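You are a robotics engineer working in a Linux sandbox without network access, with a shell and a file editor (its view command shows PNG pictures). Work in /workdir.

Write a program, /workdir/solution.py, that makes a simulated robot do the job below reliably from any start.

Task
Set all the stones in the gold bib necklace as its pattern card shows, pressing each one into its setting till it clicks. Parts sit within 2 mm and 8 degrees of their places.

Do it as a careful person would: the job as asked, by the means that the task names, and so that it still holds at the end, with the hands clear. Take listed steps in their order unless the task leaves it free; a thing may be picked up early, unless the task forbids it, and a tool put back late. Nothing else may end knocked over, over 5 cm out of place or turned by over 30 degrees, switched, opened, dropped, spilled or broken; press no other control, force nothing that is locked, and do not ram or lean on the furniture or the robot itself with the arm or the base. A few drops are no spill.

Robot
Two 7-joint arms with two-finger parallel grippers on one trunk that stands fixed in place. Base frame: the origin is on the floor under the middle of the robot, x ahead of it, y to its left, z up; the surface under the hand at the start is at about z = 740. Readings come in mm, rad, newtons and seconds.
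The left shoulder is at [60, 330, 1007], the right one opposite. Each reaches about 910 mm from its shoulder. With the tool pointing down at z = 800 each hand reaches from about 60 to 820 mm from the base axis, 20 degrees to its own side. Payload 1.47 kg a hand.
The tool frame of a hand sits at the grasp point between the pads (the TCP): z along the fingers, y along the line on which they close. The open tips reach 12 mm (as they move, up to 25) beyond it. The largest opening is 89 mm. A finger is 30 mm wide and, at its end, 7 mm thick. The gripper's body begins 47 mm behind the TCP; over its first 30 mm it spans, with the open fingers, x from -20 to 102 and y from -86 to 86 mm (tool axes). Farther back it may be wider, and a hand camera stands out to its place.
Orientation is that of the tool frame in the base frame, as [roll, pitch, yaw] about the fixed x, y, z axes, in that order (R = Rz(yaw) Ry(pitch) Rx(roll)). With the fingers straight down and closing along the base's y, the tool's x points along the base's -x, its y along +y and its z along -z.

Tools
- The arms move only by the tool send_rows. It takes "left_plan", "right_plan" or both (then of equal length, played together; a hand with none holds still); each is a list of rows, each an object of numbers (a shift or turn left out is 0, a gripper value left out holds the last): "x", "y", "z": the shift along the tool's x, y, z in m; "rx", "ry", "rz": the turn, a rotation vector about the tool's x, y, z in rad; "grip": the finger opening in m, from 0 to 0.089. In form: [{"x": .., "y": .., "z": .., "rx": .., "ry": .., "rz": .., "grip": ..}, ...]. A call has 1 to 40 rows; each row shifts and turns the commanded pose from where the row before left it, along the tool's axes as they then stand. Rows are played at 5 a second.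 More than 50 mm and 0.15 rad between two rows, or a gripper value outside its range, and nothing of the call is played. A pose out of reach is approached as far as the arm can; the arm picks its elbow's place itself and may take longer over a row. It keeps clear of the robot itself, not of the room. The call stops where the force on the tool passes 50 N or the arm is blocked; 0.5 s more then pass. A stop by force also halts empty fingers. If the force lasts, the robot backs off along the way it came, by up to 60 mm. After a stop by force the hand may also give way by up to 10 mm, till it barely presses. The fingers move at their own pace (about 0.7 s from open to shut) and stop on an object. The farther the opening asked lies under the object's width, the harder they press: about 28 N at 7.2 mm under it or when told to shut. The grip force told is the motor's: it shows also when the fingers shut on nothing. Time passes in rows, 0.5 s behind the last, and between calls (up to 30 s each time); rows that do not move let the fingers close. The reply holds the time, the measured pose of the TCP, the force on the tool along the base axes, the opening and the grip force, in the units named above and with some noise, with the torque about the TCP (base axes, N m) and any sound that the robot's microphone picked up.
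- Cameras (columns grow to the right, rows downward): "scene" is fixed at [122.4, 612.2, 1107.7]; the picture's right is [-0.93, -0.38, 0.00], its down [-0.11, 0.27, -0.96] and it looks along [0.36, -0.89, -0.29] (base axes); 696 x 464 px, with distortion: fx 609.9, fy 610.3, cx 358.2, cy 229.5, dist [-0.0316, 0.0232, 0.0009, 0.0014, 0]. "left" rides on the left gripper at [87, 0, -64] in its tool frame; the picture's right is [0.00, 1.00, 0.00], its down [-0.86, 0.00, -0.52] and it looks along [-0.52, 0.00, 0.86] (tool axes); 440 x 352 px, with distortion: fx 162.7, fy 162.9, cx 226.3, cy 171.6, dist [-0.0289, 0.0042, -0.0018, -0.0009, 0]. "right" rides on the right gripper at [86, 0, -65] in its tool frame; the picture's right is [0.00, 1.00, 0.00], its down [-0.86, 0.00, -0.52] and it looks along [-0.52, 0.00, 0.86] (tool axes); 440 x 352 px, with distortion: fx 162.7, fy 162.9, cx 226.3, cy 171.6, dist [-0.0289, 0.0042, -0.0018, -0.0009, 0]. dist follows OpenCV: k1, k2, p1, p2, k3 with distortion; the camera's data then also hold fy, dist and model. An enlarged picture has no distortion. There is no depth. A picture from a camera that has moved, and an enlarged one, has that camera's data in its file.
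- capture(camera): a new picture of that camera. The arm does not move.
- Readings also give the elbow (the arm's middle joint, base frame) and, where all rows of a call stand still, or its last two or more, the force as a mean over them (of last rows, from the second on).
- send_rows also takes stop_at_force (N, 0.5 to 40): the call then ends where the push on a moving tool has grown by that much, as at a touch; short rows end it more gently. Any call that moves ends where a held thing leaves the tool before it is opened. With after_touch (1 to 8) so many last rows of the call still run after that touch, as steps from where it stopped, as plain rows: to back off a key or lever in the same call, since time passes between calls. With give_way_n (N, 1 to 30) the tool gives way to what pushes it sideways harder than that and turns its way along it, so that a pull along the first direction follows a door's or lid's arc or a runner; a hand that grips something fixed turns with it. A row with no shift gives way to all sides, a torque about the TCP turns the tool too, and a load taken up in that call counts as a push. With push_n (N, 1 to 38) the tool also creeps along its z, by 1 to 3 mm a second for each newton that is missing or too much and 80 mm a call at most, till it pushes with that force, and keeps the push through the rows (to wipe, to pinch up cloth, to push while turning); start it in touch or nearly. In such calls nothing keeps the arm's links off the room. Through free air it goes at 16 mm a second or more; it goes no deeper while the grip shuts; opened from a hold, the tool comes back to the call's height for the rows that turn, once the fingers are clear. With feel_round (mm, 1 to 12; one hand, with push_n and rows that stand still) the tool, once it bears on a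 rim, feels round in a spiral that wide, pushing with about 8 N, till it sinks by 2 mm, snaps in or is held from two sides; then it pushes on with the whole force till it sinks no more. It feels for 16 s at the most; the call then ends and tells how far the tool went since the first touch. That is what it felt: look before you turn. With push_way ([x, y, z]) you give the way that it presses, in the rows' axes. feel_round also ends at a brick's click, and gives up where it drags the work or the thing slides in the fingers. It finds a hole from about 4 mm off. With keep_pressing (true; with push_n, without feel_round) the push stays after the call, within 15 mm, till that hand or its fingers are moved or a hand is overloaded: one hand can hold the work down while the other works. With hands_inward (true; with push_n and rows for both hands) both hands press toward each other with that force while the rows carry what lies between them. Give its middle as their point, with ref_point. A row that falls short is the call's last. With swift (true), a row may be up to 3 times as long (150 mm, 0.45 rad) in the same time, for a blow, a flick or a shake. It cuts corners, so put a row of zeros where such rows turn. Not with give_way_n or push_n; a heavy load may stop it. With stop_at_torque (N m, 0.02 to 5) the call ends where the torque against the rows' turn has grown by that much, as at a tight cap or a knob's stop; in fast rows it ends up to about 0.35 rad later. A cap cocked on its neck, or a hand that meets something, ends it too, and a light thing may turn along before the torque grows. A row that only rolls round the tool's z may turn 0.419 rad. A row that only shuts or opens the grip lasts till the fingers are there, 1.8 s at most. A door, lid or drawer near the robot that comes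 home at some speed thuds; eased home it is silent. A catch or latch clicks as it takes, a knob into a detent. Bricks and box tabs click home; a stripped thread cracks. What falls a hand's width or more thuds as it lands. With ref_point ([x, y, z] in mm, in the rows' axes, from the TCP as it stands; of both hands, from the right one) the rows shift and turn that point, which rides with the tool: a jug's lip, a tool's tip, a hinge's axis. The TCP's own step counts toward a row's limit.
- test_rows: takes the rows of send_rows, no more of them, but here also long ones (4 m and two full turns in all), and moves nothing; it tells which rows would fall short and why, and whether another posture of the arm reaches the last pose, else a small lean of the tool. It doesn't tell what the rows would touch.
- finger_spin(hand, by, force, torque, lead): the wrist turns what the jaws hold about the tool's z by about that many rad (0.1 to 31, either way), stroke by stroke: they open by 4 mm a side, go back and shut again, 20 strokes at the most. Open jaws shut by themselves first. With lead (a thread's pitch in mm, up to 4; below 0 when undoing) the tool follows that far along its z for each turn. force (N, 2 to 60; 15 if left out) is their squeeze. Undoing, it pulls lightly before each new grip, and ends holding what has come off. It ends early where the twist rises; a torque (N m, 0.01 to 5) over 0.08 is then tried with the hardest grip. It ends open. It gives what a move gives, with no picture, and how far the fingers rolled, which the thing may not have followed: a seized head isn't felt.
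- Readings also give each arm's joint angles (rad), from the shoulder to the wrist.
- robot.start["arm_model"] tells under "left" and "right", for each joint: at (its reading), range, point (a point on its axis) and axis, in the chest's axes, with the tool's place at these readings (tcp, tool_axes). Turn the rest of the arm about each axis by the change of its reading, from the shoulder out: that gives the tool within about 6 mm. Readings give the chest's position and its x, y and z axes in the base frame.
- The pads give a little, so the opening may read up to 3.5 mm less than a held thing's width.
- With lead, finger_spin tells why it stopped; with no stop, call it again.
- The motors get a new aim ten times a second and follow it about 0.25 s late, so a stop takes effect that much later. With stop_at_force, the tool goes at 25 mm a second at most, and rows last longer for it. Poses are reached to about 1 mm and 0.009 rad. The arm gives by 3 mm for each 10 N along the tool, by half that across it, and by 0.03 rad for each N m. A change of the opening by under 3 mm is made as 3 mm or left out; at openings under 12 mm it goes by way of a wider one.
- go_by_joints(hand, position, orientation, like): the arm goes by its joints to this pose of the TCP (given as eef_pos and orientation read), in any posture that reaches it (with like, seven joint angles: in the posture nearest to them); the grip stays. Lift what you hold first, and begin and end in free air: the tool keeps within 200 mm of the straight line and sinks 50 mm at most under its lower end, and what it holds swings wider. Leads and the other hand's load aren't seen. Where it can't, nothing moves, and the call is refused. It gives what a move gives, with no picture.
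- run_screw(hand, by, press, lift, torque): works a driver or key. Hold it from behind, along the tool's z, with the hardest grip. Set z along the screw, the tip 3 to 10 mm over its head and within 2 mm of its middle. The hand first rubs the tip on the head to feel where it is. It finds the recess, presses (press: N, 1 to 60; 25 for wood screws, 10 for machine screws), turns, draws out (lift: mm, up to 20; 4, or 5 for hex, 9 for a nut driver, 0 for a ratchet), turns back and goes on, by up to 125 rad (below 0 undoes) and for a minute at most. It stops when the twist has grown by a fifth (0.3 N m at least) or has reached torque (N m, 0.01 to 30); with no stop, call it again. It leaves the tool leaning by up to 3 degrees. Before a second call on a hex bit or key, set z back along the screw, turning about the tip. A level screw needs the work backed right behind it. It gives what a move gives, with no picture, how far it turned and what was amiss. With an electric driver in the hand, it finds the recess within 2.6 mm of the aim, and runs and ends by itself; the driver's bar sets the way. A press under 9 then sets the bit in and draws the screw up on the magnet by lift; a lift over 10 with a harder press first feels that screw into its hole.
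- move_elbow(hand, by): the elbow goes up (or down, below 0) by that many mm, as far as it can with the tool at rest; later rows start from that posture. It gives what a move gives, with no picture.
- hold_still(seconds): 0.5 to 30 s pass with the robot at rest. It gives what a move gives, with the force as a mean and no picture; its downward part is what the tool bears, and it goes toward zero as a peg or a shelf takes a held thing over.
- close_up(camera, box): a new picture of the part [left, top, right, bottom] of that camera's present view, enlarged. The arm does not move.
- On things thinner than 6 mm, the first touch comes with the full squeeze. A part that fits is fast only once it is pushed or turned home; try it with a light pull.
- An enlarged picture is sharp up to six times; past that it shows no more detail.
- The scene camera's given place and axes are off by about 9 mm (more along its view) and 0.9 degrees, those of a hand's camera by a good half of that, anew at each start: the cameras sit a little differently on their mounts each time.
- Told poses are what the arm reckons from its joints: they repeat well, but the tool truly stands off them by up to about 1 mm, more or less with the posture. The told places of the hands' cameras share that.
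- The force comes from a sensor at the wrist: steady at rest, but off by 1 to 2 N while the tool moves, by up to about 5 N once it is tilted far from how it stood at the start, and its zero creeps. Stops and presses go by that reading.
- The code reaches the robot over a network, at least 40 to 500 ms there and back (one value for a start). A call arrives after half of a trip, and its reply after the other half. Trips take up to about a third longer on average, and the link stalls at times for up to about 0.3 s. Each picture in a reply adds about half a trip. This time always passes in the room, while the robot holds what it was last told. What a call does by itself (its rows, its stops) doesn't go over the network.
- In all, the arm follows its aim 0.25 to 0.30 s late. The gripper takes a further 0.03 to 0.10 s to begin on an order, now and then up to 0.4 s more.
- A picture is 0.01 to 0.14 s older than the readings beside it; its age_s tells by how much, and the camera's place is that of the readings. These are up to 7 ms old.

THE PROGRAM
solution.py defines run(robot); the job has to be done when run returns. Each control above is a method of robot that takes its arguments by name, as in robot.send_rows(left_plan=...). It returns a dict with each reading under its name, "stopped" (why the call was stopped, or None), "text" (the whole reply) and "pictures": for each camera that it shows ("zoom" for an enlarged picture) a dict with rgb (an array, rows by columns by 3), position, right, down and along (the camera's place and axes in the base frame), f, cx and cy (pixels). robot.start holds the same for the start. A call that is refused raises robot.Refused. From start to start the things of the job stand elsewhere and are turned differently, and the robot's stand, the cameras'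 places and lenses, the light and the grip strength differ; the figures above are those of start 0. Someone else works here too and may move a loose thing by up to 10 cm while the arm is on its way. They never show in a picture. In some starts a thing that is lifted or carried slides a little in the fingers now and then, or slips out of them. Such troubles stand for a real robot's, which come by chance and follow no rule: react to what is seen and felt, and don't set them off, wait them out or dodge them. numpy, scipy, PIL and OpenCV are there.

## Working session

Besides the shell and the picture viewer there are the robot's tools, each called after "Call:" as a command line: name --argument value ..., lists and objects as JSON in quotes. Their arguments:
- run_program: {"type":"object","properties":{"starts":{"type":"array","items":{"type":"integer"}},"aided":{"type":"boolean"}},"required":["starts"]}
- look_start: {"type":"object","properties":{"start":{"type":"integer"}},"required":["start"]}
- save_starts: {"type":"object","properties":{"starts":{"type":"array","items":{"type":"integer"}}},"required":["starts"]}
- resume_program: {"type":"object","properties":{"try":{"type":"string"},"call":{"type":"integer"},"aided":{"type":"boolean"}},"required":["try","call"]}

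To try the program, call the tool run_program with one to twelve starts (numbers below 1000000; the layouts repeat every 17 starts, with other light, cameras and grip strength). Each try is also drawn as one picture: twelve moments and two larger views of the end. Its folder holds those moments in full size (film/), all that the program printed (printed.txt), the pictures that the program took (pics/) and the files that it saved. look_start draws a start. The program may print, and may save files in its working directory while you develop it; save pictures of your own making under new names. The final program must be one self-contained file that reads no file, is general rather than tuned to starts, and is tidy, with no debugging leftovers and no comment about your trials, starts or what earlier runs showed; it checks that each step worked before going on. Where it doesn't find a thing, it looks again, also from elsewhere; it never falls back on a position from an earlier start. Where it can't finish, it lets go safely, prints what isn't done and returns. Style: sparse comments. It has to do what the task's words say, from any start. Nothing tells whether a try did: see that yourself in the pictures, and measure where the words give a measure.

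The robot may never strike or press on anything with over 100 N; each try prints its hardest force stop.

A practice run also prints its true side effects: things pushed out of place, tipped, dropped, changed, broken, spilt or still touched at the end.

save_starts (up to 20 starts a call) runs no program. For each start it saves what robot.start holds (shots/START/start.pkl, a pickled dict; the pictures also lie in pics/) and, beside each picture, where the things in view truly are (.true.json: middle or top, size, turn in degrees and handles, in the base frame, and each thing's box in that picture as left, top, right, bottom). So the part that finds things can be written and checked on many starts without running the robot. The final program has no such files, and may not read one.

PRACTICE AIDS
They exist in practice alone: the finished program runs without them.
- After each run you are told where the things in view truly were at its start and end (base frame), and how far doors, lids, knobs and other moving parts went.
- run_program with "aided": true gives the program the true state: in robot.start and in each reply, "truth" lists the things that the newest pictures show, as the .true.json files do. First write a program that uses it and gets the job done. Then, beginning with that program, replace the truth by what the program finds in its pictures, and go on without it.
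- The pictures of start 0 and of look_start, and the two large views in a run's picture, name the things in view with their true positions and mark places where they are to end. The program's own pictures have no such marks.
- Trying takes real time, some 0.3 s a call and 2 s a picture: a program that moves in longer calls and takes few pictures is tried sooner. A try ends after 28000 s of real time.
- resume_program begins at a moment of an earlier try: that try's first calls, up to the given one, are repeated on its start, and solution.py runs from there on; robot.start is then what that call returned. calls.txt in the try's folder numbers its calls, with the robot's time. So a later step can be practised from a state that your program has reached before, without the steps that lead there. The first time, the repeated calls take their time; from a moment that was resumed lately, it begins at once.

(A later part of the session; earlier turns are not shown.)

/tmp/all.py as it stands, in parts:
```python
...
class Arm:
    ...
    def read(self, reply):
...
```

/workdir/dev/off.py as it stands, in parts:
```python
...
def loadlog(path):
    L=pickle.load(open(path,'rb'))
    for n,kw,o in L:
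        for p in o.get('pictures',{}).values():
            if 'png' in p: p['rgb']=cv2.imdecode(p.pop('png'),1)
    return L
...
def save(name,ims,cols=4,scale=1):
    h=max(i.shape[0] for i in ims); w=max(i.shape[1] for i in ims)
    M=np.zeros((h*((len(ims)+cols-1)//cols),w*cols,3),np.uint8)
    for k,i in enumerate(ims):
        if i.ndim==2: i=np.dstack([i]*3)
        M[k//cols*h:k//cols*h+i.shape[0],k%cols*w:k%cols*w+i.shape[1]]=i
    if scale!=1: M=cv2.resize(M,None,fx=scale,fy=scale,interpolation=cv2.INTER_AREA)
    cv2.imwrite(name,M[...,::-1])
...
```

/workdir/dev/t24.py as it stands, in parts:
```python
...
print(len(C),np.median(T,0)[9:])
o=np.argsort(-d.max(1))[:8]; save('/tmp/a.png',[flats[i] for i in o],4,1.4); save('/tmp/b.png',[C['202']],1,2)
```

```bash
cd /workdir; cat dev/t31.py; cat dev/x5.py; cat dev/story.py; cat dev/logwrap.py; ls runs | tail -5; diff <(cat dev/src_v21/*.py) <(cat dev/src/*.py)
```

```text
"""Score of the empty-setting model in close looks whose fit lies near a seat."""
exec(open('dev/off.py').read())
import multiprocessing as mp
def one(run):
    L,V=noted(run); V={(v.call,v.a[0]):v for v in V}; N=pickle.load(open(run+'/notes.pkl','rb')); out=[]; done=set(); prev=None
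    for k,n in enumerate(N):
        a=n['a']
        if a[0]=='calibrated': bib=standing(*a[1],a[2])
        if a[0]=='track' and a[3]>150:
            yaw=bib.yaw+a[2]; bib=Pose(bib(BIB_MIDDLE)+a[1]-spin(yaw)@BIB_MIDDLE,spin(yaw))
        if a[0]=='setting' and a[2]>.2: bib=Pose(bib.pos+a[3],bib.rot)
        if a[0]=='pressed' and a[2]: done.add(a[1])
        if a[0]=='close' and a[2]>0.24:
            v=V[n['call'],'close']; d=[apart(a[3],bib(s)) for s in SEATS]; i=int(np.argmin(d))
            if d[i]<13 and i not in done:
                E=Edges(v); S=LAYOUT[i][0].setting; sc,p=E.find(S,[bib@Pose(SEATS[i],np.eye(3))],3,'xy')
                out.append((run[5:],n['call'],prev=='landed',v.pose.pos[2]>960,i,d[i],a[5],a[2],sc,E.evidence(v.cut,a[2],v.fit),E.evidence(S,sc,p)))
        if a[0] not in('STOP','HEARD','swivel'): prev=a[0]
    return out
runs=sorted(glob.glob('runs/023_*')+glob.glob('runs/018_*')+glob.glob('runs/015_*'))
with mp.Pool(2) as P: R=sum(P.map(one,runs),[])
pickle.dump(R,open('/tmp/t31.pkl','wb'))
T=np.array([r[7:] for r in R if r[2]]); print('after landing',len(T),'setting score',np.percentile(T[:,1],[50,95,100]),'evidence ratio',np.percentile(T[:,3]/T[:,2],[50,95,100]))
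last={}
for r in R:
    if not r[2]:
        key=(r[0],r[3],r[4]); last[key]=last.get(key,0)+1
        if last[key]<=(3 if r[3] else 7): print(r[0],r[1],'far' if r[3] else 'near','seat',r[4],'d %.0f tilt %.0f stone %.2f setting %.2f ev %.1f %.1f'%r[5:])


_place = Job.place
_SPOTS = {9: [(-96, 20), (-97, -20), (-101, 20)], 10: [(-83, -50), (-76, 55), (-88, 49)], 11: [(-80, -54), (-105, -58), (-97, 54)], 12: [(-63, 45), (-100, -20), (-135, -18)]}
def _awkward_place(self, index, grasp, hold):
    if not hasattr(self, 'rng'):
        self.rng = np.random.default_rng(int(self.eye.lens['rgb'].sum()))
        self.awkward = set(_SPOTS)
    rng, arm = self.rng, self.arm
    if index not in self.awkward:
        return _place(self, index, grasp, hold)
    self.awkward.remove(index)
    u, v = _SPOTS[index][rng.integers(3)] + rng.uniform(-1.5, 1.5, 2)
    heading, lean = grasp.aim[3:]
    if not lean: heading = 0.
    aim = np.r_[self.bib([u, v, 16]) - attitude(heading, lean) @ hold.pos, heading, lean]
    self.carry(aim)
    arm.touch(raised(aim, -14))
    arm.move(raised(arm.aim, 1.))
    note('LAID', index, LAYOUT[index][0].name, round(u), round(v), False, arm.pos)
    self.let_go(arm.width + 6)
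    return False
Job.place = _awkward_place
import sys,glob,pickle,numpy as np
for run in sorted(glob.glob(f'runs/{sys.argv[1]}_*')):
    N=pickle.load(open(run+'/notes.pkl','rb')); S={}; idx=None; last=None
    for n in N:
        a=n['a']
        if a[0]=='calibrated': O=a[1]
        if a[0]=='close': last=a
        if a[0]=='inspect': idx=a[1]; cur=f'({last[3][0]-O[0]:.0f},{last[3][1]-O[1]:.0f},{last[3][2]:.0f} t{last[5]:.0f} s{last[2]:.2f})' 
        if a[0]=='inspect' and a[2]<0.3 and idx in S: S[idx].append('?')
        if a[0]=='LAID': S[a[1]]=[f'{a[2]} @{n["call"]}:']
        if a[0]=='STOP' and 'held thing' in a[2]: S.setdefault(idx,[]).append(f'SLIP@{n["call"]}')
        if idx in S:
            if a[0]=='picked': S[idx].append(cur+(f'X{a[2][2]:.0f}' if a[3]>4.5 else 'MISS' if not a[7] or a[3]<-10 else f'roll{a[6]:.0f}' if a[6] else 'F' if a[5] else 'r'))
            if a[0]=='pressed': S[idx].append('SET' if a[2] else 'noclick')
    print(run)
    for i,s in S.items(): print('  ',i,' '.join(s[:9]),*(['...',len(s),s[-1]] if len(s)>9 else []))


import pickle as _pk, traceback as _tb, time as _tm
np.set_printoptions(suppress=True, precision=2, linewidth=250)
_NOTES = []
class _Log:
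    def __init__(s, robot):
        s._r = robot; s.start = robot.start; s.Refused = robot.Refused; s.log = [('start:', {}, robot.start)]; s.tag = ''; s.clock = 0
    def __getattr__(s, name):
        def call(**kw):
            o = getattr(s._r, name)(**kw)
            s.log.append((name + ':' + s.tag, kw, o)); s.clock = o.get('clock', s.clock)
            st = o.get('stopped')
            if st and "row's line" not in st: note('STOP', name, st[:200])
            if o.get('heard'): note('HEARD', o['heard'])
            if name == 'go_by_joints': note('swivel', np.array(o['right_joint angles']) - kw['like'], np.array(o['right_eef_pos']) - kw['position'], o['right_elbow'])
            return o
        return call
def note(*a, view=None, cut=None, pose=None):
    f = lambda x: f'{x:.3f}' if isinstance(x, float) else str(x)
    line = f'[{len(_R.log) - 1} {_R.clock:.0f}s] ' + ' '.join(f(x) for x in a)
    _NOTES.append(dict(call=len(_R.log) - 1, a=a, cut=cut and cut.name, pose=pose and (pose.pos, pose.rot), cam=view and (view.pose.pos, view.pose.rot, view.tool.pos, view.tool.rot)))
    open('notes.txt', 'a').write(line + '\n')
_run = run
def run(robot):
    global _R
    _R = r = _Log(robot)
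    try:
        _run(r)
    except Exception:
        print(_tb.format_exc()[-1500:])
    finally:
        for n, kw, o in r.log:
            for p in o.get('pictures', {}).values():
                p['png'] = cv2.imencode('.png', p.pop('rgb'))[1]
        _pk.dump(r.log, open('log.pkl', 'wb')); _pk.dump(_NOTES, open('notes.pkl', 'wb'))
        E = np.array([o['right_elbow'] for _, _, o in r.log if 'right_elbow' in o])
        print('calls', len(r.log), 'clock', r.clock, 'elbow y', E[:, 1].min(), E[:, 1].max(), 'cpu', round(_tm.process_time()))
023_start106
023_start109
023_start202
023_start216
023_start223
300a301
>         self.offset = np.zeros(3)
305c306
<         self.pos = np.array(reply['right_eef_pos'], float)
---
>         self.pos = reply['right_eef_pos'] + self.offset
313a315,317
>     def correct_height(self, by):
>         self.offset, self.pos, self.aim = self.offset + by * UP, self.pos + by * UP, raised(self.aim, by)
> 
367c371
<                         hand='right', position=self.aim[:3].tolist(), like=posture.tolist(),
---
>                         hand='right', position=(self.aim[:3] - self.offset).tolist(), like=posture.tolist(),
469c473
<         told.pos -= self.offset
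---
>         told.pos += self.arm.offset - self.offset
937c941
<     leans = [0.] if stone.upright and stone.on_board else LEANS
---
>     leans = [0.] if stone.upright and abs(foot[2] - BOARD_TOP) < 1 else LEANS
1012a1017,1019
>     def near_seat(self, pos, seats):
>         return any(apart(pos, self.seat(index).pos) < 10 for index in seats)
> 
1016c1023
<             return [PLATE_LEVEL + RESTING, PLATE_LEVEL + 4.5]
---
>             return [PLATE_LEVEL + RESTING * self.near_seat(pos, self.todo), PLATE_LEVEL + 4.5]
1052a1060
>                 self.gauge_height()
1056a1065,1075
>     def gauge_height(self):
>         """The hand stands a little off its readings. A touch on the board tells by how much in height."""
>         arm, aim = self.arm, self.over_bib(-25, 0, TIP - PLATE)
>         arm.go(raised(aim, 50), grip=24)
>         if arm.move(raised(aim, 6), step=5., feel=5.):
>             arm.touch(raised(aim, -8))
>         note('gauge', aim[2] - arm.pos[2], arm.force)
>         if abs(aim[2] - arm.pos[2]) < 3.5:
>             arm.correct_height(aim[2] - arm.pos[2])
>         arm.move(self.lifted())
> 
1125c1144
<                 and all(apart(pos, self.seat(index).pos) > 10 for index in self.done()))
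---
>                 and not self.near_seat(pos, self.done()))
1129,1130c1148
<         in_a_setting = any(apart(stone.foot, self.seat(index).pos) < 8 for index in self.todo)
<         return sum(apart(stone.foot, spot) < 10 for spot in self.shunned) + 3 * in_a_setting
---
>         return sum(apart(stone.foot, spot) < 10 for spot in self.shunned) + 3 * self.near_seat(stone.foot, self.todo)
```

```bash
cd /workdir; cp -r dev/src dev/src_v22; python3 dev/story.py 023; cat dev/off.py; for s in 101 106 109 202 216 223; do echo $s; tail -4 runs/023_start$s/printed.txt; done
```

```text
runs/023_start101
   9 small round @353: (-7,230,744 t0 s0.42)r (-31,2,760 t0 s0.48)F SET
   10 small round @433: (-96,44,763 t0 s0.39)MISS (-96,43,763 t0 s0.37)MISS (-94,44,763 t0 s0.49)r (-34,-1,760 t0 s0.48)F SET
   11 small round @591: (-132,-208,744 t0 s0.51)r (-33,-0,760 t0 s0.49)F SET
   12 small round @649: (-136,-19,763 t0 s0.45)r (-34,-0,760 t0 s0.51)F SET
runs/023_start106
   9 small round @343: (-99,-18,763 t0 s0.42)MISS (-97,-14,763 t0 s0.45)r ? (-96,-17,763 t91 s0.61)r (-29,1,760 t91 s0.58)roll50 (-31,-7,760 t0 s0.52)F SET
   10 small round @506: (-85,51,763 t0 s0.51)r (-31,-0,760 t0 s0.49)F SET
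   11 small round @575: (-81,-160,744 t0 s0.48)r (-29,-1,760 t0 s0.47)F SET
   12 small round @737: (-53,43,763 t46 s0.55)MISS (-55,43,763 t43 s0.51)r ? (27,8,760 t90 s0.55)roll50 (-33,-10,760 t0 s0.50)F SET
runs/023_start109
   9 small round @343: (-92,21,763 t0 s0.39)X3 (-92,21,763 t0 s0.39)MISS (-41,218,744 t0 s0.39)r (-29,-1,760 t0 s0.44)F SET
   10 small round @461: (-84,51,763 t0 s0.50)r (-29,1,760 t0 s0.47)F (-93,-68,765 t0 s0.45)F SET
   11 small round @543: (-98,-167,744 t0 s0.51)r (-29,1,760 t0 s0.45)F SET
   12 small round @1017: (-98,-20,765 t17 s0.47)MISS (-97,-21,763 t0 s0.47)r (-30,0,760 t0 s0.41)F SET
runs/023_start202
   9 small round @340: (-30,220,744 t0 s0.47)r (-29,-1,760 t0 s0.44)F SET
   10 small round @405: (-72,57,763 t0 s0.43)r (-28,-1,760 t0 s0.48)F SET
   11 small round @486: (-80,-56,763 t0 s0.38)r (-27,2,760 t0 s0.48)F SET
   12 small round @567: (-54,41,764 t85 s0.45)MISS ? ? ? ? ? (-25,-72,765 t150 s0.44)MISS (-30,-85,767 t138 s0.56)MISS ... 28 (-25,-83,767 t141 s0.48)MISS
runs/023_start216
   9 small round @367: (-92,22,763 t0 s0.35)r (-32,-3,760 t0 s0.45)F SET
   10 small round @447: (-75,57,763 t0 s0.34)r (-27,-2,760 t0 s0.46)F SET
   11 small round @511: (-74,-174,744 t0 s0.49)r (-29,1,760 t0 s0.48)F SET
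   12 small round @581: (-97,-21,763 t0 s0.34)MISS (-96,-24,763 t0 s0.43)r ? (-57,-13,759 t164 s0.68)r (-29,-4,760 t0 s0.50)F SET
runs/023_start223
   9 small round @357: (-36,212,744 t0 s0.43)r (-33,2,760 t0 s0.46)F SET
   10 small round @422: (-96,52,763 t0 s0.57)r (-34,3,760 t0 s0.48)F SET
   11 small round @534: ?
   12 small round @647: (-61,39,763 t0 s0.51)r (-33,3,760 t0 s0.55)F SET
"""Offline helpers: load the sources and logged pictures."""
import sys,glob,pickle,numpy as np,cv2,time
np.set_printoptions(suppress=True,precision=3,linewidth=170)
exec(compile(''.join(open(f).read() for f in sorted(glob.glob('/workdir/dev/src/*.py'))),'/tmp/all.py','exec'))
open('/tmp/all.py','w').write(''.join(open(f).read() for f in sorted(glob.glob('/workdir/dev/src/*.py'))))
def loadlog(path):
    L=pickle.load(open(path,'rb'))
    for n,kw,o in L:
        for p in o.get('pictures',{}).values():
            if 'png' in p: p['rgb']=cv2.imdecode(p.pop('png'),1)
    return L
class Fake:
    def __init__(s,L): s.start=L[0][2]
    def capture(s,**k): return s.o
    close_up=capture
def views(path):
    L=loadlog(path); r=Fake(L); arm=Arm(r); eye=Eye(r,arm); out=[]
    for i,(n,kw,o) in enumerate(L[1:],1):
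        if 'right_eef_pos' in o: arm.read(o)
        elif kw.get('camera')=='right':
            r.o=o; v=eye.look(arm.pos[None] if 'box' in kw else None); v.tag=n.split(':')[1]; v.zoom='box' in kw; v.truth=o.get('truth'); v.call=i; v.width=arm.width; out.append(v)
    return eye,out
def save(name,ims,cols=4,scale=1):
    h=max(i.shape[0] for i in ims); w=max(i.shape[1] for i in ims)
    M=np.zeros((h*((len(ims)+cols-1)//cols),w*cols,3),np.uint8)
    for k,i in enumerate(ims):
        if i.ndim==2: i=np.dstack([i]*3)
        M[k//cols*h:k//cols*h+i.shape[0],k%cols*w:k%cols*w+i.shape[1]]=i
    if scale!=1: M=cv2.resize(M,None,fx=scale,fy=scale,interpolation=cv2.INTER_AREA)
    cv2.imwrite(name,M[...,::-1])
def dots(im,px,c=(0,255,0),r=0):
    for p in px: cv2.circle(im,tuple((p*16).round().astype(int).clip(-99999,99999).tolist()),r*16,c,-1,shift=4)
    return im
EXP=sorted(glob.glob('/workdir/runs/00[89]_*/log.pkl'))
CUTS=[SMALL_ROUND,BIG_ROUND,OVAL,HEXAGON,SMALL_SQUARE,BIG_SQUARE,TEARDROP]
def cutof(t):
    n=t['name'].split()[0]; big=t['size'][0]>17
    return {'round':BIG_ROUND if big else SMALL_ROUND,'square':BIG_SQUARE if big else SMALL_SQUARE,'oval':OVAL,'hexagon':HEXAGON,'teardrop':TEARDROP}[n]
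def prep(f):
    eye,V=views(f)
    A=np.concatenate([np.c_[v.tool.rot,np.eye(3)] for v in V]); O=np.array([v.told.pos-v.tool(CAMERA_AT) for v in V])
    b=np.linalg.lstsq(A,O.ravel(),rcond=None)[0][3:]
    x=pickle.load(open(f[:-7]+'cal.pkl','rb')); T={}
    for v in V:
        v.told.pos-=b; v.remount(x[:6])
        for t in v.truth or []:
            if t['name'].endswith(' stone'): T[tuple(t['centre'])]=t
    return V,list(T.values()),standing(*x[6:8],763,x[8])
def drawfit(v,cut,pose,c=(0,255,0),im=None):
    im=v.rgb.copy() if im is None else im
    return dots(im,v.project(pose(Edges(v).wire(cut,pose)[0])),c)
def noted(run):
    """Notes of a run with their views."""
    L=loadlog(run+'/log.pkl'); N=pickle.load(open(run+'/notes.pkl','rb')); out=[]
    for n in N:
        if n['cam'] is None: continue
        o=L[n['call']][2]; p=list(o['pictures'].values())[0]; v=View(p,Pose(*n['cam'][:2]),np.zeros(6)); v.tool=Pose(*n['cam'][2:])
        w=[x[2]['right_gripper_width'] for x in L[:n['call']] if 'right_gripper_width' in x[2]][-1]
        v.free=1-v.mask(*(v.tool(part) for part in finger_shapes(w))); v.width=w
        v.cut=[c for c in CUTS if c.name==n['cut']][0]; v.fit=Pose(*n['pose']); v.a=n['a']; v.call=n['call']; out.append(v)
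    return L,out
def placings(run):
    """In-hand views with the bib pose then believed, the seat, the tracking view and what followed."""
    L,V=noted(run); N=pickle.load(open(run+'/notes.pkl','rb')); V={v.call:v for v in V}; out=[]; idx=None; done=[]
    for k,n in enumerate(N):
        a=n['a']
        if a[0]=='calibrated': bib=standing(*a[1],a[2]); mount=a[3]; offset=a[5]
        if a[0]=='inspect': idx=a[1]
        if a[0]=='pressed' and a[2]: done.append(a[1])
        if a[0]=='track':
            before=bib; agree=a[3]; tc=n['call']
            if a[3]>100:
                yaw=bib.yaw+a[2]; bib=Pose(bib(BIB_MIDDLE)+a[1]-spin(yaw)@BIB_MIDDLE,spin(yaw))
        if a[0]=='in hand':
            v=V[n['call']]; v.bib=bib; v.before=before; v.agree=agree; v.index=idx; v.done=list(done); v.mount=mount; v.run=run[-11:]
            p=L[tc][2]['pictures']['zoom']; told=told_pose(p); told.pos-=offset
            v.track=View(p,told,mount); v.track.free=1-v.track.mask(*(v.tool(part) for part in finger_shapes(v.width)))
            nx=[m for m in N[k:] if m['a'][0]=='lowered']; v.lowered=nx[0]['a'] if nx else None
            nx=[m for m in N[k:] if m['a'][0]=='inspect']; v.after=V[nx[0]['call']] if nx else None
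            if agree>60 and v.a[1]>0.3: out.append(v)
    return out
def unplain(o):
    if isinstance(o,tuple) and o and isinstance(o[0],str):
        if o[0]=='P': return Pose(*o[1:])
        if o[0]=='C': return [c for c in CUTS if c.name==o[1]][0]
        if o[0]=='V':
            v=View.__new__(View); v.__dict__.update({k:unplain(x) for k,x in o[1].items()}); return v
    return o
def plain(o):
    if isinstance(o,Pose): return ('P',o.pos,o.rot)
    if isinstance(o,Cut): return ('C',o.name)
    if isinstance(o,View): return ('V',{k:plain(x) for k,x in o.__dict__.items()})
    return o
def loadviews(f): return [unplain(o) for o in pickle.load(open(f,'rb'))]
101
All stones are set.
calls 710 clock 1143.9 elbow y -407.0 -153.9 cpu 125
106
All stones are set.
calls 905 clock 1498.5 elbow y -333.9 -159.9 cpu 231
109
All stones are set.
calls 1142 clock 1520.2 elbow y -384.0 -167.0 cpu 446
202
Not set: the small round stone at [-29. -77.] on the bib
calls 2402 clock 2791.6 elbow y -343.1 -178.0 cpu 1215
216
All stones are set.
calls 778 clock 1183.8 elbow y -332.2 -149.9 cpu 198
223
Not set: the small round stone at [-29.  77.] on the bib
calls 842 clock 1148.7 elbow y -336.0 -153.8 cpu 228
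```

```bash
cd /workdir; grep -n -A60 "LAID 11" runs/023_start223/notes.txt | cut -c1-220 | head -80
```

```text
279:[534 813s] LAID 11 small round -98 54 False [ 615.7 -124.5  800.8]
280-[542 817s] close small round 0.138 [ 785.9 -297.4  740. ] [ 7.38 -0.15  0.  ] 0.000
281-[543 817s] close small round 0.155 [515.88  50.45 744.  ] [0.02 0.16 0.  ] 0.000
282-[544 817s] close small round 0.127 [ 550.3  -413.81  744.  ] [ 0.04 -0.1   0.  ] 0.000
283-[545 817s] close small round 0.144 [765.79 145.74 744.  ] [-0.6   6.61  0.  ] 0.000
284-[547 817s] close small round 0.130 [776.61 -52.78 740.  ] [-0.32 -0.    0.  ] 0.000
285-[548 817s] close small round 0.623 [ 696.5  -248.27  760.04] [-0.52  1.12  0.04] 154.814
286-[552 817s] close small round 0.160 [765.98 146.55 744.  ] [-0.34  7.73  0.  ] 0.000
287-[552 817s] survey 8 {11: ([697.0, -248.0, 760.0], 0.62)}
288-[558 831s] close small round 0.164 [516.84  51.41 744.  ] [ 0.17 -0.14  0.  ] 0.000
289-[559 831s] close small round 0.145 [705.03  50.88 744.  ] [-0.53 -2.12  0.  ] 0.000
290-[560 831s] close small round 0.137 [770.83 125.32 744.  ] [ 0.78 -0.38  0.  ] 0.000
291-[561 831s] close small round 0.165 [ 746.23 -401.1   744.  ] [1.25 5.63 0.  ] 0.000
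292-[562 831s] close small round 0.146 [ 742.08 -326.94  740.  ] [-2.71 -4.59  0.  ] 0.000
293-[563 831s] close small round 0.127 [ 551.55 -410.62  744.  ] [3.76 4.41 0.  ] 0.000
294-[565 831s] close small round 0.143 [782.88 -49.93 740.  ] [-0.83  1.07  0.  ] 0.000
295-[566 831s] close small round 0.121 [ 696.24 -104.11  763.  ] [-0.33 -0.08  0.  ] 0.000
296-[570 831s] close small round 0.135 [771.24 125.47 744.  ] [ 1.12 -0.5   0.  ] 0.000
297-[570 831s] survey 8 {11: ([697.0, -248.0, 760.0], 0.62)}
298-[571 848s] swivel [ 0.05 -0.01 -0.05  0.    0.02 -0.01 -0.01] [ 0.16 -0.45 -0.4 ] [191.0, -297.1, 1272.0]
299-[577 850s] close small round 0.169 [ 782.64 -301.1   740.  ] [-3.08 -3.44  0.  ] 0.000
300-[578 850s] close small round 0.169 [ 550.12 -414.15  744.  ] [0.96 3.69 0.  ] 0.000
301-[580 850s] close small round 0.130 [ 662.32 -216.9   760.  ] [ 0.16 -0.27  0.  ] 0.000
302-[583 850s] close small round 0.153 [ 783.9  -301.31  740.  ] [1.33 0.1  0.  ] 0.000
303-[585 850s] close small round 0.137 [702.53  44.93 744.  ] [-0.5  -3.39  0.  ] 0.000
304-[585 850s] survey 8 {11: ([697.0, -248.0, 760.0], 0.62)}
305-[587 865s] close small round 0.168 [ 700.76 -248.91  767.5 ] [ 4.26 -0.64  2.7 ] 0.000
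306-[587 865s] inspect 11 0.168 0.756
307-[593 871s] close small round 0.141 [ 785.87 -297.77  740.  ] [ 6.96 -0.25  0.  ] 0.000
308-[594 871s] close small round 0.140 [515.94  50.13 744.  ] [0.12 0.24 0.  ] 0.000
309-[595 871s] close small round 0.131 [ 550.33 -408.35  744.  ] [0.   5.63 0.  ] 0.000
310-[596 871s] close small round 0.131 [765.93 141.56 744.  ] [-0.45  5.79  0.  ] 0.000
311-[598 871s] close small round 0.137 [777.04 -52.93 740.  ] [-0.26  0.35  0.  ] 0.000
312-[602 871s] close small round 0.152 [766.06 148.52 744.  ] [-0.28  9.85  0.  ] 0.000
313-[602 871s] survey 8 {}
314-[608 885s] close small round 0.160 [516.61  51.16 744.  ] [-0.11 -0.25  0.  ] 0.000
315-[609 885s] close small round 0.137 [704.98  51.24 744.  ] [-0.71 -1.49  0.  ] 0.000
316-[610 885s] close small round 0.181 [532.86 135.83 744.  ] [ 0.   -0.38  0.  ] 0.000
317-[611 885s] close small round 0.131 [771.39 125.25 744.  ] [ 1.26 -0.43  0.  ] 0.000
318-[612 885s] close small round 0.145 [ 746.   -402.24  744.  ] [0.76 5.37 0.  ] 0.000
319-[614 885s] close small round 0.130 [783.24 -50.28 740.  ] [-0.59  0.91  0.  ] 0.000
320-[615 885s] close small round 0.118 [ 696.41 -104.47  763.  ] [-0.21 -0.11  0.  ] 0.000
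321-[619 885s] close small round 0.142 [770.4  125.25 744.  ] [ 2.31 -0.04  0.  ] 0.000
322-[619 885s] survey 8 {}
323-[625 901s] close small round 0.151 [ 782.71 -301.45  740.  ] [-0.65  0.27  0.  ] 0.000
324-[626 901s] close small round 0.189 [540.09 130.57 744.  ] [-2.06 -0.57  0.  ] 0.000
325-[627 901s] close small round 0.161 [ 549.89 -414.36  744.  ] [ 0.86 -0.06  0.  ] 0.000
326-[628 901s] close small round 0.155 [513.57 -28.29 740.  ] [4.33 3.76 0.  ] 0.000
327-[629 901s] close small round 0.142 [766.92 147.14 744.  ] [-0.38  4.25  0.  ] 0.000
328-[633 901s] close small round 0.148 [ 782.63 -301.35  740.  ] [-0.35  0.21  0.  ] 0.000
329-[635 901s] close small round 0.141 [702.65  45.21 744.  ] [-4.71  5.25  0.  ] 0.000
330-[636 901s] close small round 0.148 [766.84 146.4  744.  ] [-0.52  4.94  0.  ] 0.000
331-[636 901s] survey 8 {}
332-[637 915s] swivel [ 0.  0. -0. -0. -0.  0.  0.] [ 0.3   0.31 -0.1 ] [25.9, -336.0, 1302.9]
333-[639 919s] close small round 0.516 [ 665.51 -342.99  744.  ] [ 0.1  -0.42 -0.  ] 0.000
334-[639 919s] inspect 12 0.516 0.072
335-[642 925s] floor -1.925
336-[644 927s] picked [ 36.3 -10. ] [ 0.64  0.48 -0.82] -0.093 [ 7.46  0.06 26.82] False 0.000 True 0.000 3.984
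337-[647 935s] LAID 12 small round -62 44 False [ 650.3 -131.7  803. ]
338-[655 941s] close small round 0.139 [ 776.03 -297.25  740.  ] [-2.65 -0.18  0.  ] 0.000
339-[656 941s] close small round 0.151 [515.87  50.85 744.  ] [0.14 0.19 0.  ] 0.000
```

```bash
cd /workdir; grep -n -A70 "LAID 12" runs/023_start202/notes.txt | cut -c1-220 | head -90
```

```text
302:[567 815s] LAID 12 small round -63 45 False [ 460.5 -130.5  804.6]
303-[570 818s] swivel [ 0.02 -0.01 -0.03  0.    0.01 -0.   -0.01] [ 0.05  0.06 -0.1 ] [187.9, -306.9, 1274.8]
304-[576 822s] close small round 0.128 [576.86 -52.76 740.  ] [-0.17  0.22  0.  ] 0.000
305-[577 822s] close small round 0.145 [ 584.29 -297.43  740.  ] [ 7.33 -0.11  0.  ] 0.000
306-[578 822s] close small round 0.147 [322.67  63.84 744.  ] [ 0.41 -0.17  0.  ] 0.000
307-[579 822s] close small round 0.135 [510.47  56.18 744.  ] [-4.81 -3.25  0.  ] 0.000
308-[580 822s] close small round 0.150 [ 277.12 -403.3   744.  ] [0.82 1.93 0.  ] 0.000
309-[581 822s] close small round 0.129 [339.52 128.8  744.  ] [-0.54  0.04  0.  ] 0.000
310-[582 822s] close small round 0.158 [567.22 146.64 744.  ] [-0.24  6.37  0.  ] 0.000
311-[584 822s] close small round 0.127 [576.22 -53.03 740.  ] [-1.04 -0.21  0.  ] 0.000
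312-[585 822s] close small round 0.139 [ 584.26 -297.53  740.  ] [ 7.29 -0.06  0.  ] 0.000
313-[586 822s] close small round 0.623 [ 486.51 -250.96  763.04] [-0.46  1.03  0.04] 155.208
314-[589 822s] close small round 0.130 [ 576.96 -297.57  740.  ] [-6.74  0.54  0.  ] 0.000
315-[590 822s] survey 8 {12: ([487.0, -251.0, 763.0], 0.62)}
316-[596 839s] close small round 0.165 [511.95  59.06 744.  ] [-0.   -0.52  0.  ] 0.000
317-[597 839s] close small round 0.122 [583.93 -52.07 740.  ] [ 0.55 -0.41  0.  ] 0.000
318-[598 839s] close small round 0.160 [ 464.   -417.24  744.  ] [-5.82  5.31  0.  ] 0.000
319-[599 839s] close small round 0.125 [572.19 126.33 744.  ] [6.54 0.09 0.  ] 0.000
320-[600 839s] close small round 0.144 [ 476.77 -351.22  744.  ] [-5.05 -6.26  0.  ] 0.000
321-[601 839s] close small round 0.107 [331.6  134.73 744.  ] [-0.26  8.97  0.  ] 0.000
322-[603 839s] close small round 0.127 [576.87 -56.39 740.  ] [-6.41 -5.27  0.  ] 0.000
323-[606 839s] survey 8 {12: ([487.0, -251.0, 763.0], 0.62)}
324-[607 852s] swivel [ 0.03  0.01 -0.03 -0.   -0.03  0.    0.02] [-0.    0.13 -0.25] [15.2, -276.1, 1296.0]
325-[608 853s] swivel [-0.   -0.    0.   -0.    0.01  0.   -0.01] [-0.2   0.23 -0.05] [-14.9, -228.0, 1277.0]
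326-[614 856s] close small round 0.138 [ 581.73 -300.69  740.  ] [ 4.22 -2.03  0.  ] 0.000
327-[615 856s] close small round 0.134 [510.4   54.03 744.  ] [-0.61 -3.01  0.  ] 0.000
328-[616 856s] close small round 0.174 [ 204.4  -320.29  744.  ] [ 0.23 -0.22  0.  ] 0.000
329-[617 856s] close small round 0.131 [ 472.69 -343.56  744.  ] [0.82 1.33 0.  ] 0.000
330-[618 856s] close small round 0.143 [ 278.15 -403.72  744.  ] [3.01 5.93 0.  ] 0.000
331-[619 856s] close small round 0.159 [341.71 133.01 744.  ] [ 5.12 -6.18  0.  ] 0.000
332-[620 856s] close small round 0.161 [320.69  58.28 744.  ] [ 3.19 -4.7   0.  ] 0.000
333-[622 856s] close small round 0.411 [ 465.17 -134.38  764.16] [-0.82 -2.86  1.16] 88.618
334-[625 856s] survey 8 {12: ([465.0, -134.0, 764.0], 0.41)}
335-[626 871s] swivel [-0.08 -0.03  0.07 -0.01  0.11  0.02 -0.08] [ 0.18  0.04 -0.2 ] [-204.9, -320.1, 1143.1]
336-[628 876s] swivel [ 0.03 -0.   -0.03  0.    0.01 -0.   -0.01] [-0.08 -0.51 -0.35] [146.0, -317.0, 1291.9]
337-[629 878s] swivel [ 0. -0. -0.  0.  0. -0. -0.] [-0.08  0.19  0.05] [141.8, -303.9, 1292.0]
338-[630 879s] swivel [-0.04 -0.    0.04  0.   -0.01 -0.01  0.  ] [-0.18 -0.21 -0.35] [139.0, -291.0, 1290.9]
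339-[632 880s] close small round 0.539 [ 465.65 -133.71  762.86] [ 0.48  0.67 -0.14] 90.040
340-[632 880s] inspect 12 0.539 0.154
341-[634 888s] close small round 0.452 [ 466.03 -133.56  763.89] [0.38 0.15 0.89] 85.320
342-[634 888s] inspect 12 0.452 0.101
343-[637 897s] picked [-42.86 -30.  ] [ 2.97 -1.15  2.56] -15.984 [-6.07  1.25 32.38] False 50.000 False 0.000 0.994
344-[640 900s] swivel [-0.01  0.    0.01 -0.01 -0.01  0.    0.  ] [-0.01  0.11 -0.15] [214.0, -282.0, 1256.8]
345-[641 902s] swivel [-0.01  0.01  0.01 -0.01 -0.01  0.    0.  ] [ 0.39 -0.09 -0.05] [223.0, -321.0, 1256.0]
346-[643 905s] track [ 1.12 -0.29  0.  ] 0.030 329
347-[644 906s] swivel [-0.01 -0.    0.01 -0.    0.   -0.   -0.  ] [ 0.17  0.01 -0.15] [36.2, -307.1, 1303.1]
348-[645 908s] swivel [-0.03 -0.01  0.03 -0.    0.02  0.   -0.01] [0.17 0.01 0.15] [19.0, -268.0, 1295.1]
349-[651 910s] close small round 0.132 [576.05 -53.07 740.  ] [-1.23  0.03  0.  ] 0.000
350-[652 910s] close small round 0.149 [ 584.42 -297.51  740.  ] [ 6.83 -0.08  0.  ] 0.000
351-[653 910s] close small round 0.136 [322.79  64.35 744.  ] [0.1  0.36 0.  ] 0.000
352-[654 910s] close small round 0.131 [511.5   58.41 744.  ] [-4.12 -0.19  0.  ] 0.000
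353-[655 910s] close small round 0.137 [ 277.36 -403.53  744.  ] [0.86 2.04 0.  ] 0.000
354-[656 910s] close small round 0.148 [339.65 128.63 744.  ] [-0.44  0.11  0.  ] 0.000
355-[657 910s] close small round 0.135 [567.24 142.25 744.  ] [-0.32  4.68  0.  ] 0.000
356-[659 910s] close small round 0.133 [576.78 -52.98 740.  ] [-0.42  0.08  0.  ] 0.000
357-[660 910s] close small round 0.130 [ 583.11 -297.43  740.  ] [-0.51 -0.22  0.  ] 0.000
358-[661 910s] close small round 0.638 [ 489.97 -249.95  763.04] [-0.81  0.66  0.04] 155.178
359-[664 910s] close small round 0.145 [ 584.42 -297.7   740.  ] [ 7.16 -0.2   0.  ] 0.000
360-[665 910s] survey 8 {12: ([490.0, -250.0, 763.0], 0.64)}
361-[671 926s] close small round 0.135 [582.44 -56.67 740.  ] [-1.04 -5.24  0.  ] 0.000
362-[672 926s] close small round 0.153 [512.14  58.86 744.  ] [-0.39 -1.43  0.  ] 0.000
363-[673 926s] close small round 0.134 [571.54 125.6  744.  ] [-0.46 -0.72  0.  ] 0.000
364-[674 926s] close small round 0.164 [ 469.92 -417.91  744.  ] [-1.44  4.5   0.  ] 0.000
365-[676 926s] close small round 0.121 [576.9  -56.72 740.  ] [-6.71 -4.91  0.  ] 0.000
366-[679 926s] survey 8 {12: ([490.0, -250.0, 763.0], 0.64)}
367-[685 936s] close small round 0.136 [ 581.62 -301.77  740.  ] [0.17 0.11 0.  ] 0.000
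368-[686 936s] close small round 0.140 [ 276.   -406.65  744.  ] [ 0.04 -0.7   0.  ] 0.000
369-[687 936s] close small round 0.146 [341.46 132.93 744.  ] [-1.51 -0.3   0.  ] 0.000
370-[688 936s] close small round 0.152 [321.44  57.7  744.  ] [ 3.57 -5.12  0.  ] 0.000
371-[689 936s] close small round 0.110 [ 225.15 -320.98  744.  ] [-0.22 -0.76  0.  ] 0.000
372-[691 936s] close small round 0.141 [ 582.53 -297.99  740.  ] [-0.56  4.03  0.  ] 0.000
```

```bash
cd /workdir; cat > dev/t32.py <<'E'
exec(open('dev/off.py').read())
L=loadlog('runs/023_start223/log.pkl')
ims=[]
for i in list(range(535,587)):
    n,kw,o=L[i]
    if 'box' in kw:
        p=o['pictures']['zoom']; print(i,kw['box'],p['rgb'].shape,np.round(p['position']))
        if kw['box'][2]-kw['box'][0]>100:
            im=p['rgb'].copy(); cv2.putText(im,str(i),(5,25),0,0.8,(255,0,0),2); ims.append(im)
save('/tmp/a.png',ims,cols=5,scale=0.5)
E
python3 dev/t32.py
```

```text
538 [264, 176, 389, 276] (351, 440, 3) [ 630. -178. 1122.]
539 [55, 174, 181, 275] (351, 440, 3) [ 630. -178. 1122.]
540 [264, 93, 391, 195] (351, 440, 3) [ 630. -178. 1122.]
541 [55, 93, 181, 194] (351, 440, 3) [ 630. -178. 1122.]
542 [248, 82, 322, 142] (351, 440, 3) [ 630. -178. 1122.]
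543 [86, 180, 161, 240] (351, 440, 3) [ 630. -178. 1122.]
544 [288, 186, 363, 246] (351, 440, 3) [ 630. -177. 1122.]
545 [59, 68, 134, 128] (351, 440, 3) [ 630. -178. 1122.]
546 [159, 93, 286, 195] (351, 440, 3) [ 630. -178. 1122.]
547 [142, 72, 217, 132] (351, 440, 3) [ 630. -177. 1122.]
548 [225, 114, 300, 174] (351, 440, 3) [ 630. -178. 1122.]
549 [159, 175, 285, 276] (351, 440, 3) [ 630. -178. 1122.]
550 [265, 12, 391, 113] (351, 440, 3) [ 630. -177. 1122.]
551 [57, 12, 181, 111] (351, 440, 3) [ 630. -178. 1122.]
552 [60, 68, 134, 128] (351, 440, 3) [ 630. -177. 1122.]
554 [300, 215, 440, 327] (351, 440, 3) [ 700.  -80. 1075.]
555 [75, 213, 217, 327] (351, 440, 3) [ 700.  -80. 1075.]
556 [296, 121, 440, 237] (351, 440, 3) [ 700.  -80. 1075.]
557 [74, 121, 218, 236] (351, 440, 3) [ 700.  -80. 1075.]
558 [115, 225, 190, 285] (351, 440, 3) [ 700.  -80. 1075.]
559 [123, 131, 198, 191] (351, 440, 3) [ 700.  -80. 1075.]
560 [90, 96, 165, 155] (351, 440, 3) [ 700.  -80. 1075.]
561 [352, 135, 427, 195] (351, 440, 3) [ 700.  -80. 1075.]
562 [310, 131, 385, 191] (351, 440, 3) [ 700.  -80. 1075.]
563 [344, 232, 419, 292] (351, 440, 3) [ 700.  -80. 1075.]
564 [194, 121, 339, 236] (351, 440, 3) [ 700.  -80. 1075.]
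565 [179, 98, 253, 158] (351, 440, 3) [ 700.  -80. 1075.]
566 [202, 144, 277, 204] (351, 440, 3) [ 700.  -80. 1075.]
567 [194, 214, 337, 328] (351, 440, 3) [ 700.  -80. 1075.]
568 [296, 28, 440, 144] (351, 440, 3) [ 700.  -80. 1075.]
569 [75, 27, 218, 142] (351, 440, 3) [ 700.  -80. 1075.]
570 [90, 96, 165, 155] (351, 440, 3) [ 700.  -80. 1075.]
573 [235, 147, 370, 256] (351, 440, 3) [ 576. -253. 1095.]
574 [11, 146, 146, 254] (351, 440, 3) [ 576. -253. 1095.]
575 [234, 58, 372, 168] (351, 440, 3) [ 576. -253. 1095.]
576 [11, 58, 146, 166] (351, 440, 3) [ 576. -253. 1095.]
577 [220, 46, 295, 105] (351, 440, 3) [ 576. -253. 1095.]
578 [265, 162, 340, 222] (351, 440, 3) [ 576. -253. 1095.]
579 [122, 58, 258, 167] (351, 440, 3) [ 576. -253. 1095.]
580 [175, 96, 250, 156] (351, 440, 3) [ 576. -253. 1095.]
581 [121, 147, 258, 256] (351, 440, 3) [ 576. -253. 1095.]
582 [236, 0, 370, 107] (351, 440, 3) [ 576. -253. 1095.]
583 [222, 47, 296, 107] (351, 440, 3) [ 576. -253. 1095.]
584 [14, 0, 145, 105] (351, 440, 3) [ 576. -253. 1095.]
585 [56, 68, 131, 127] (351, 440, 3) [ 576. -253. 1095.]
```

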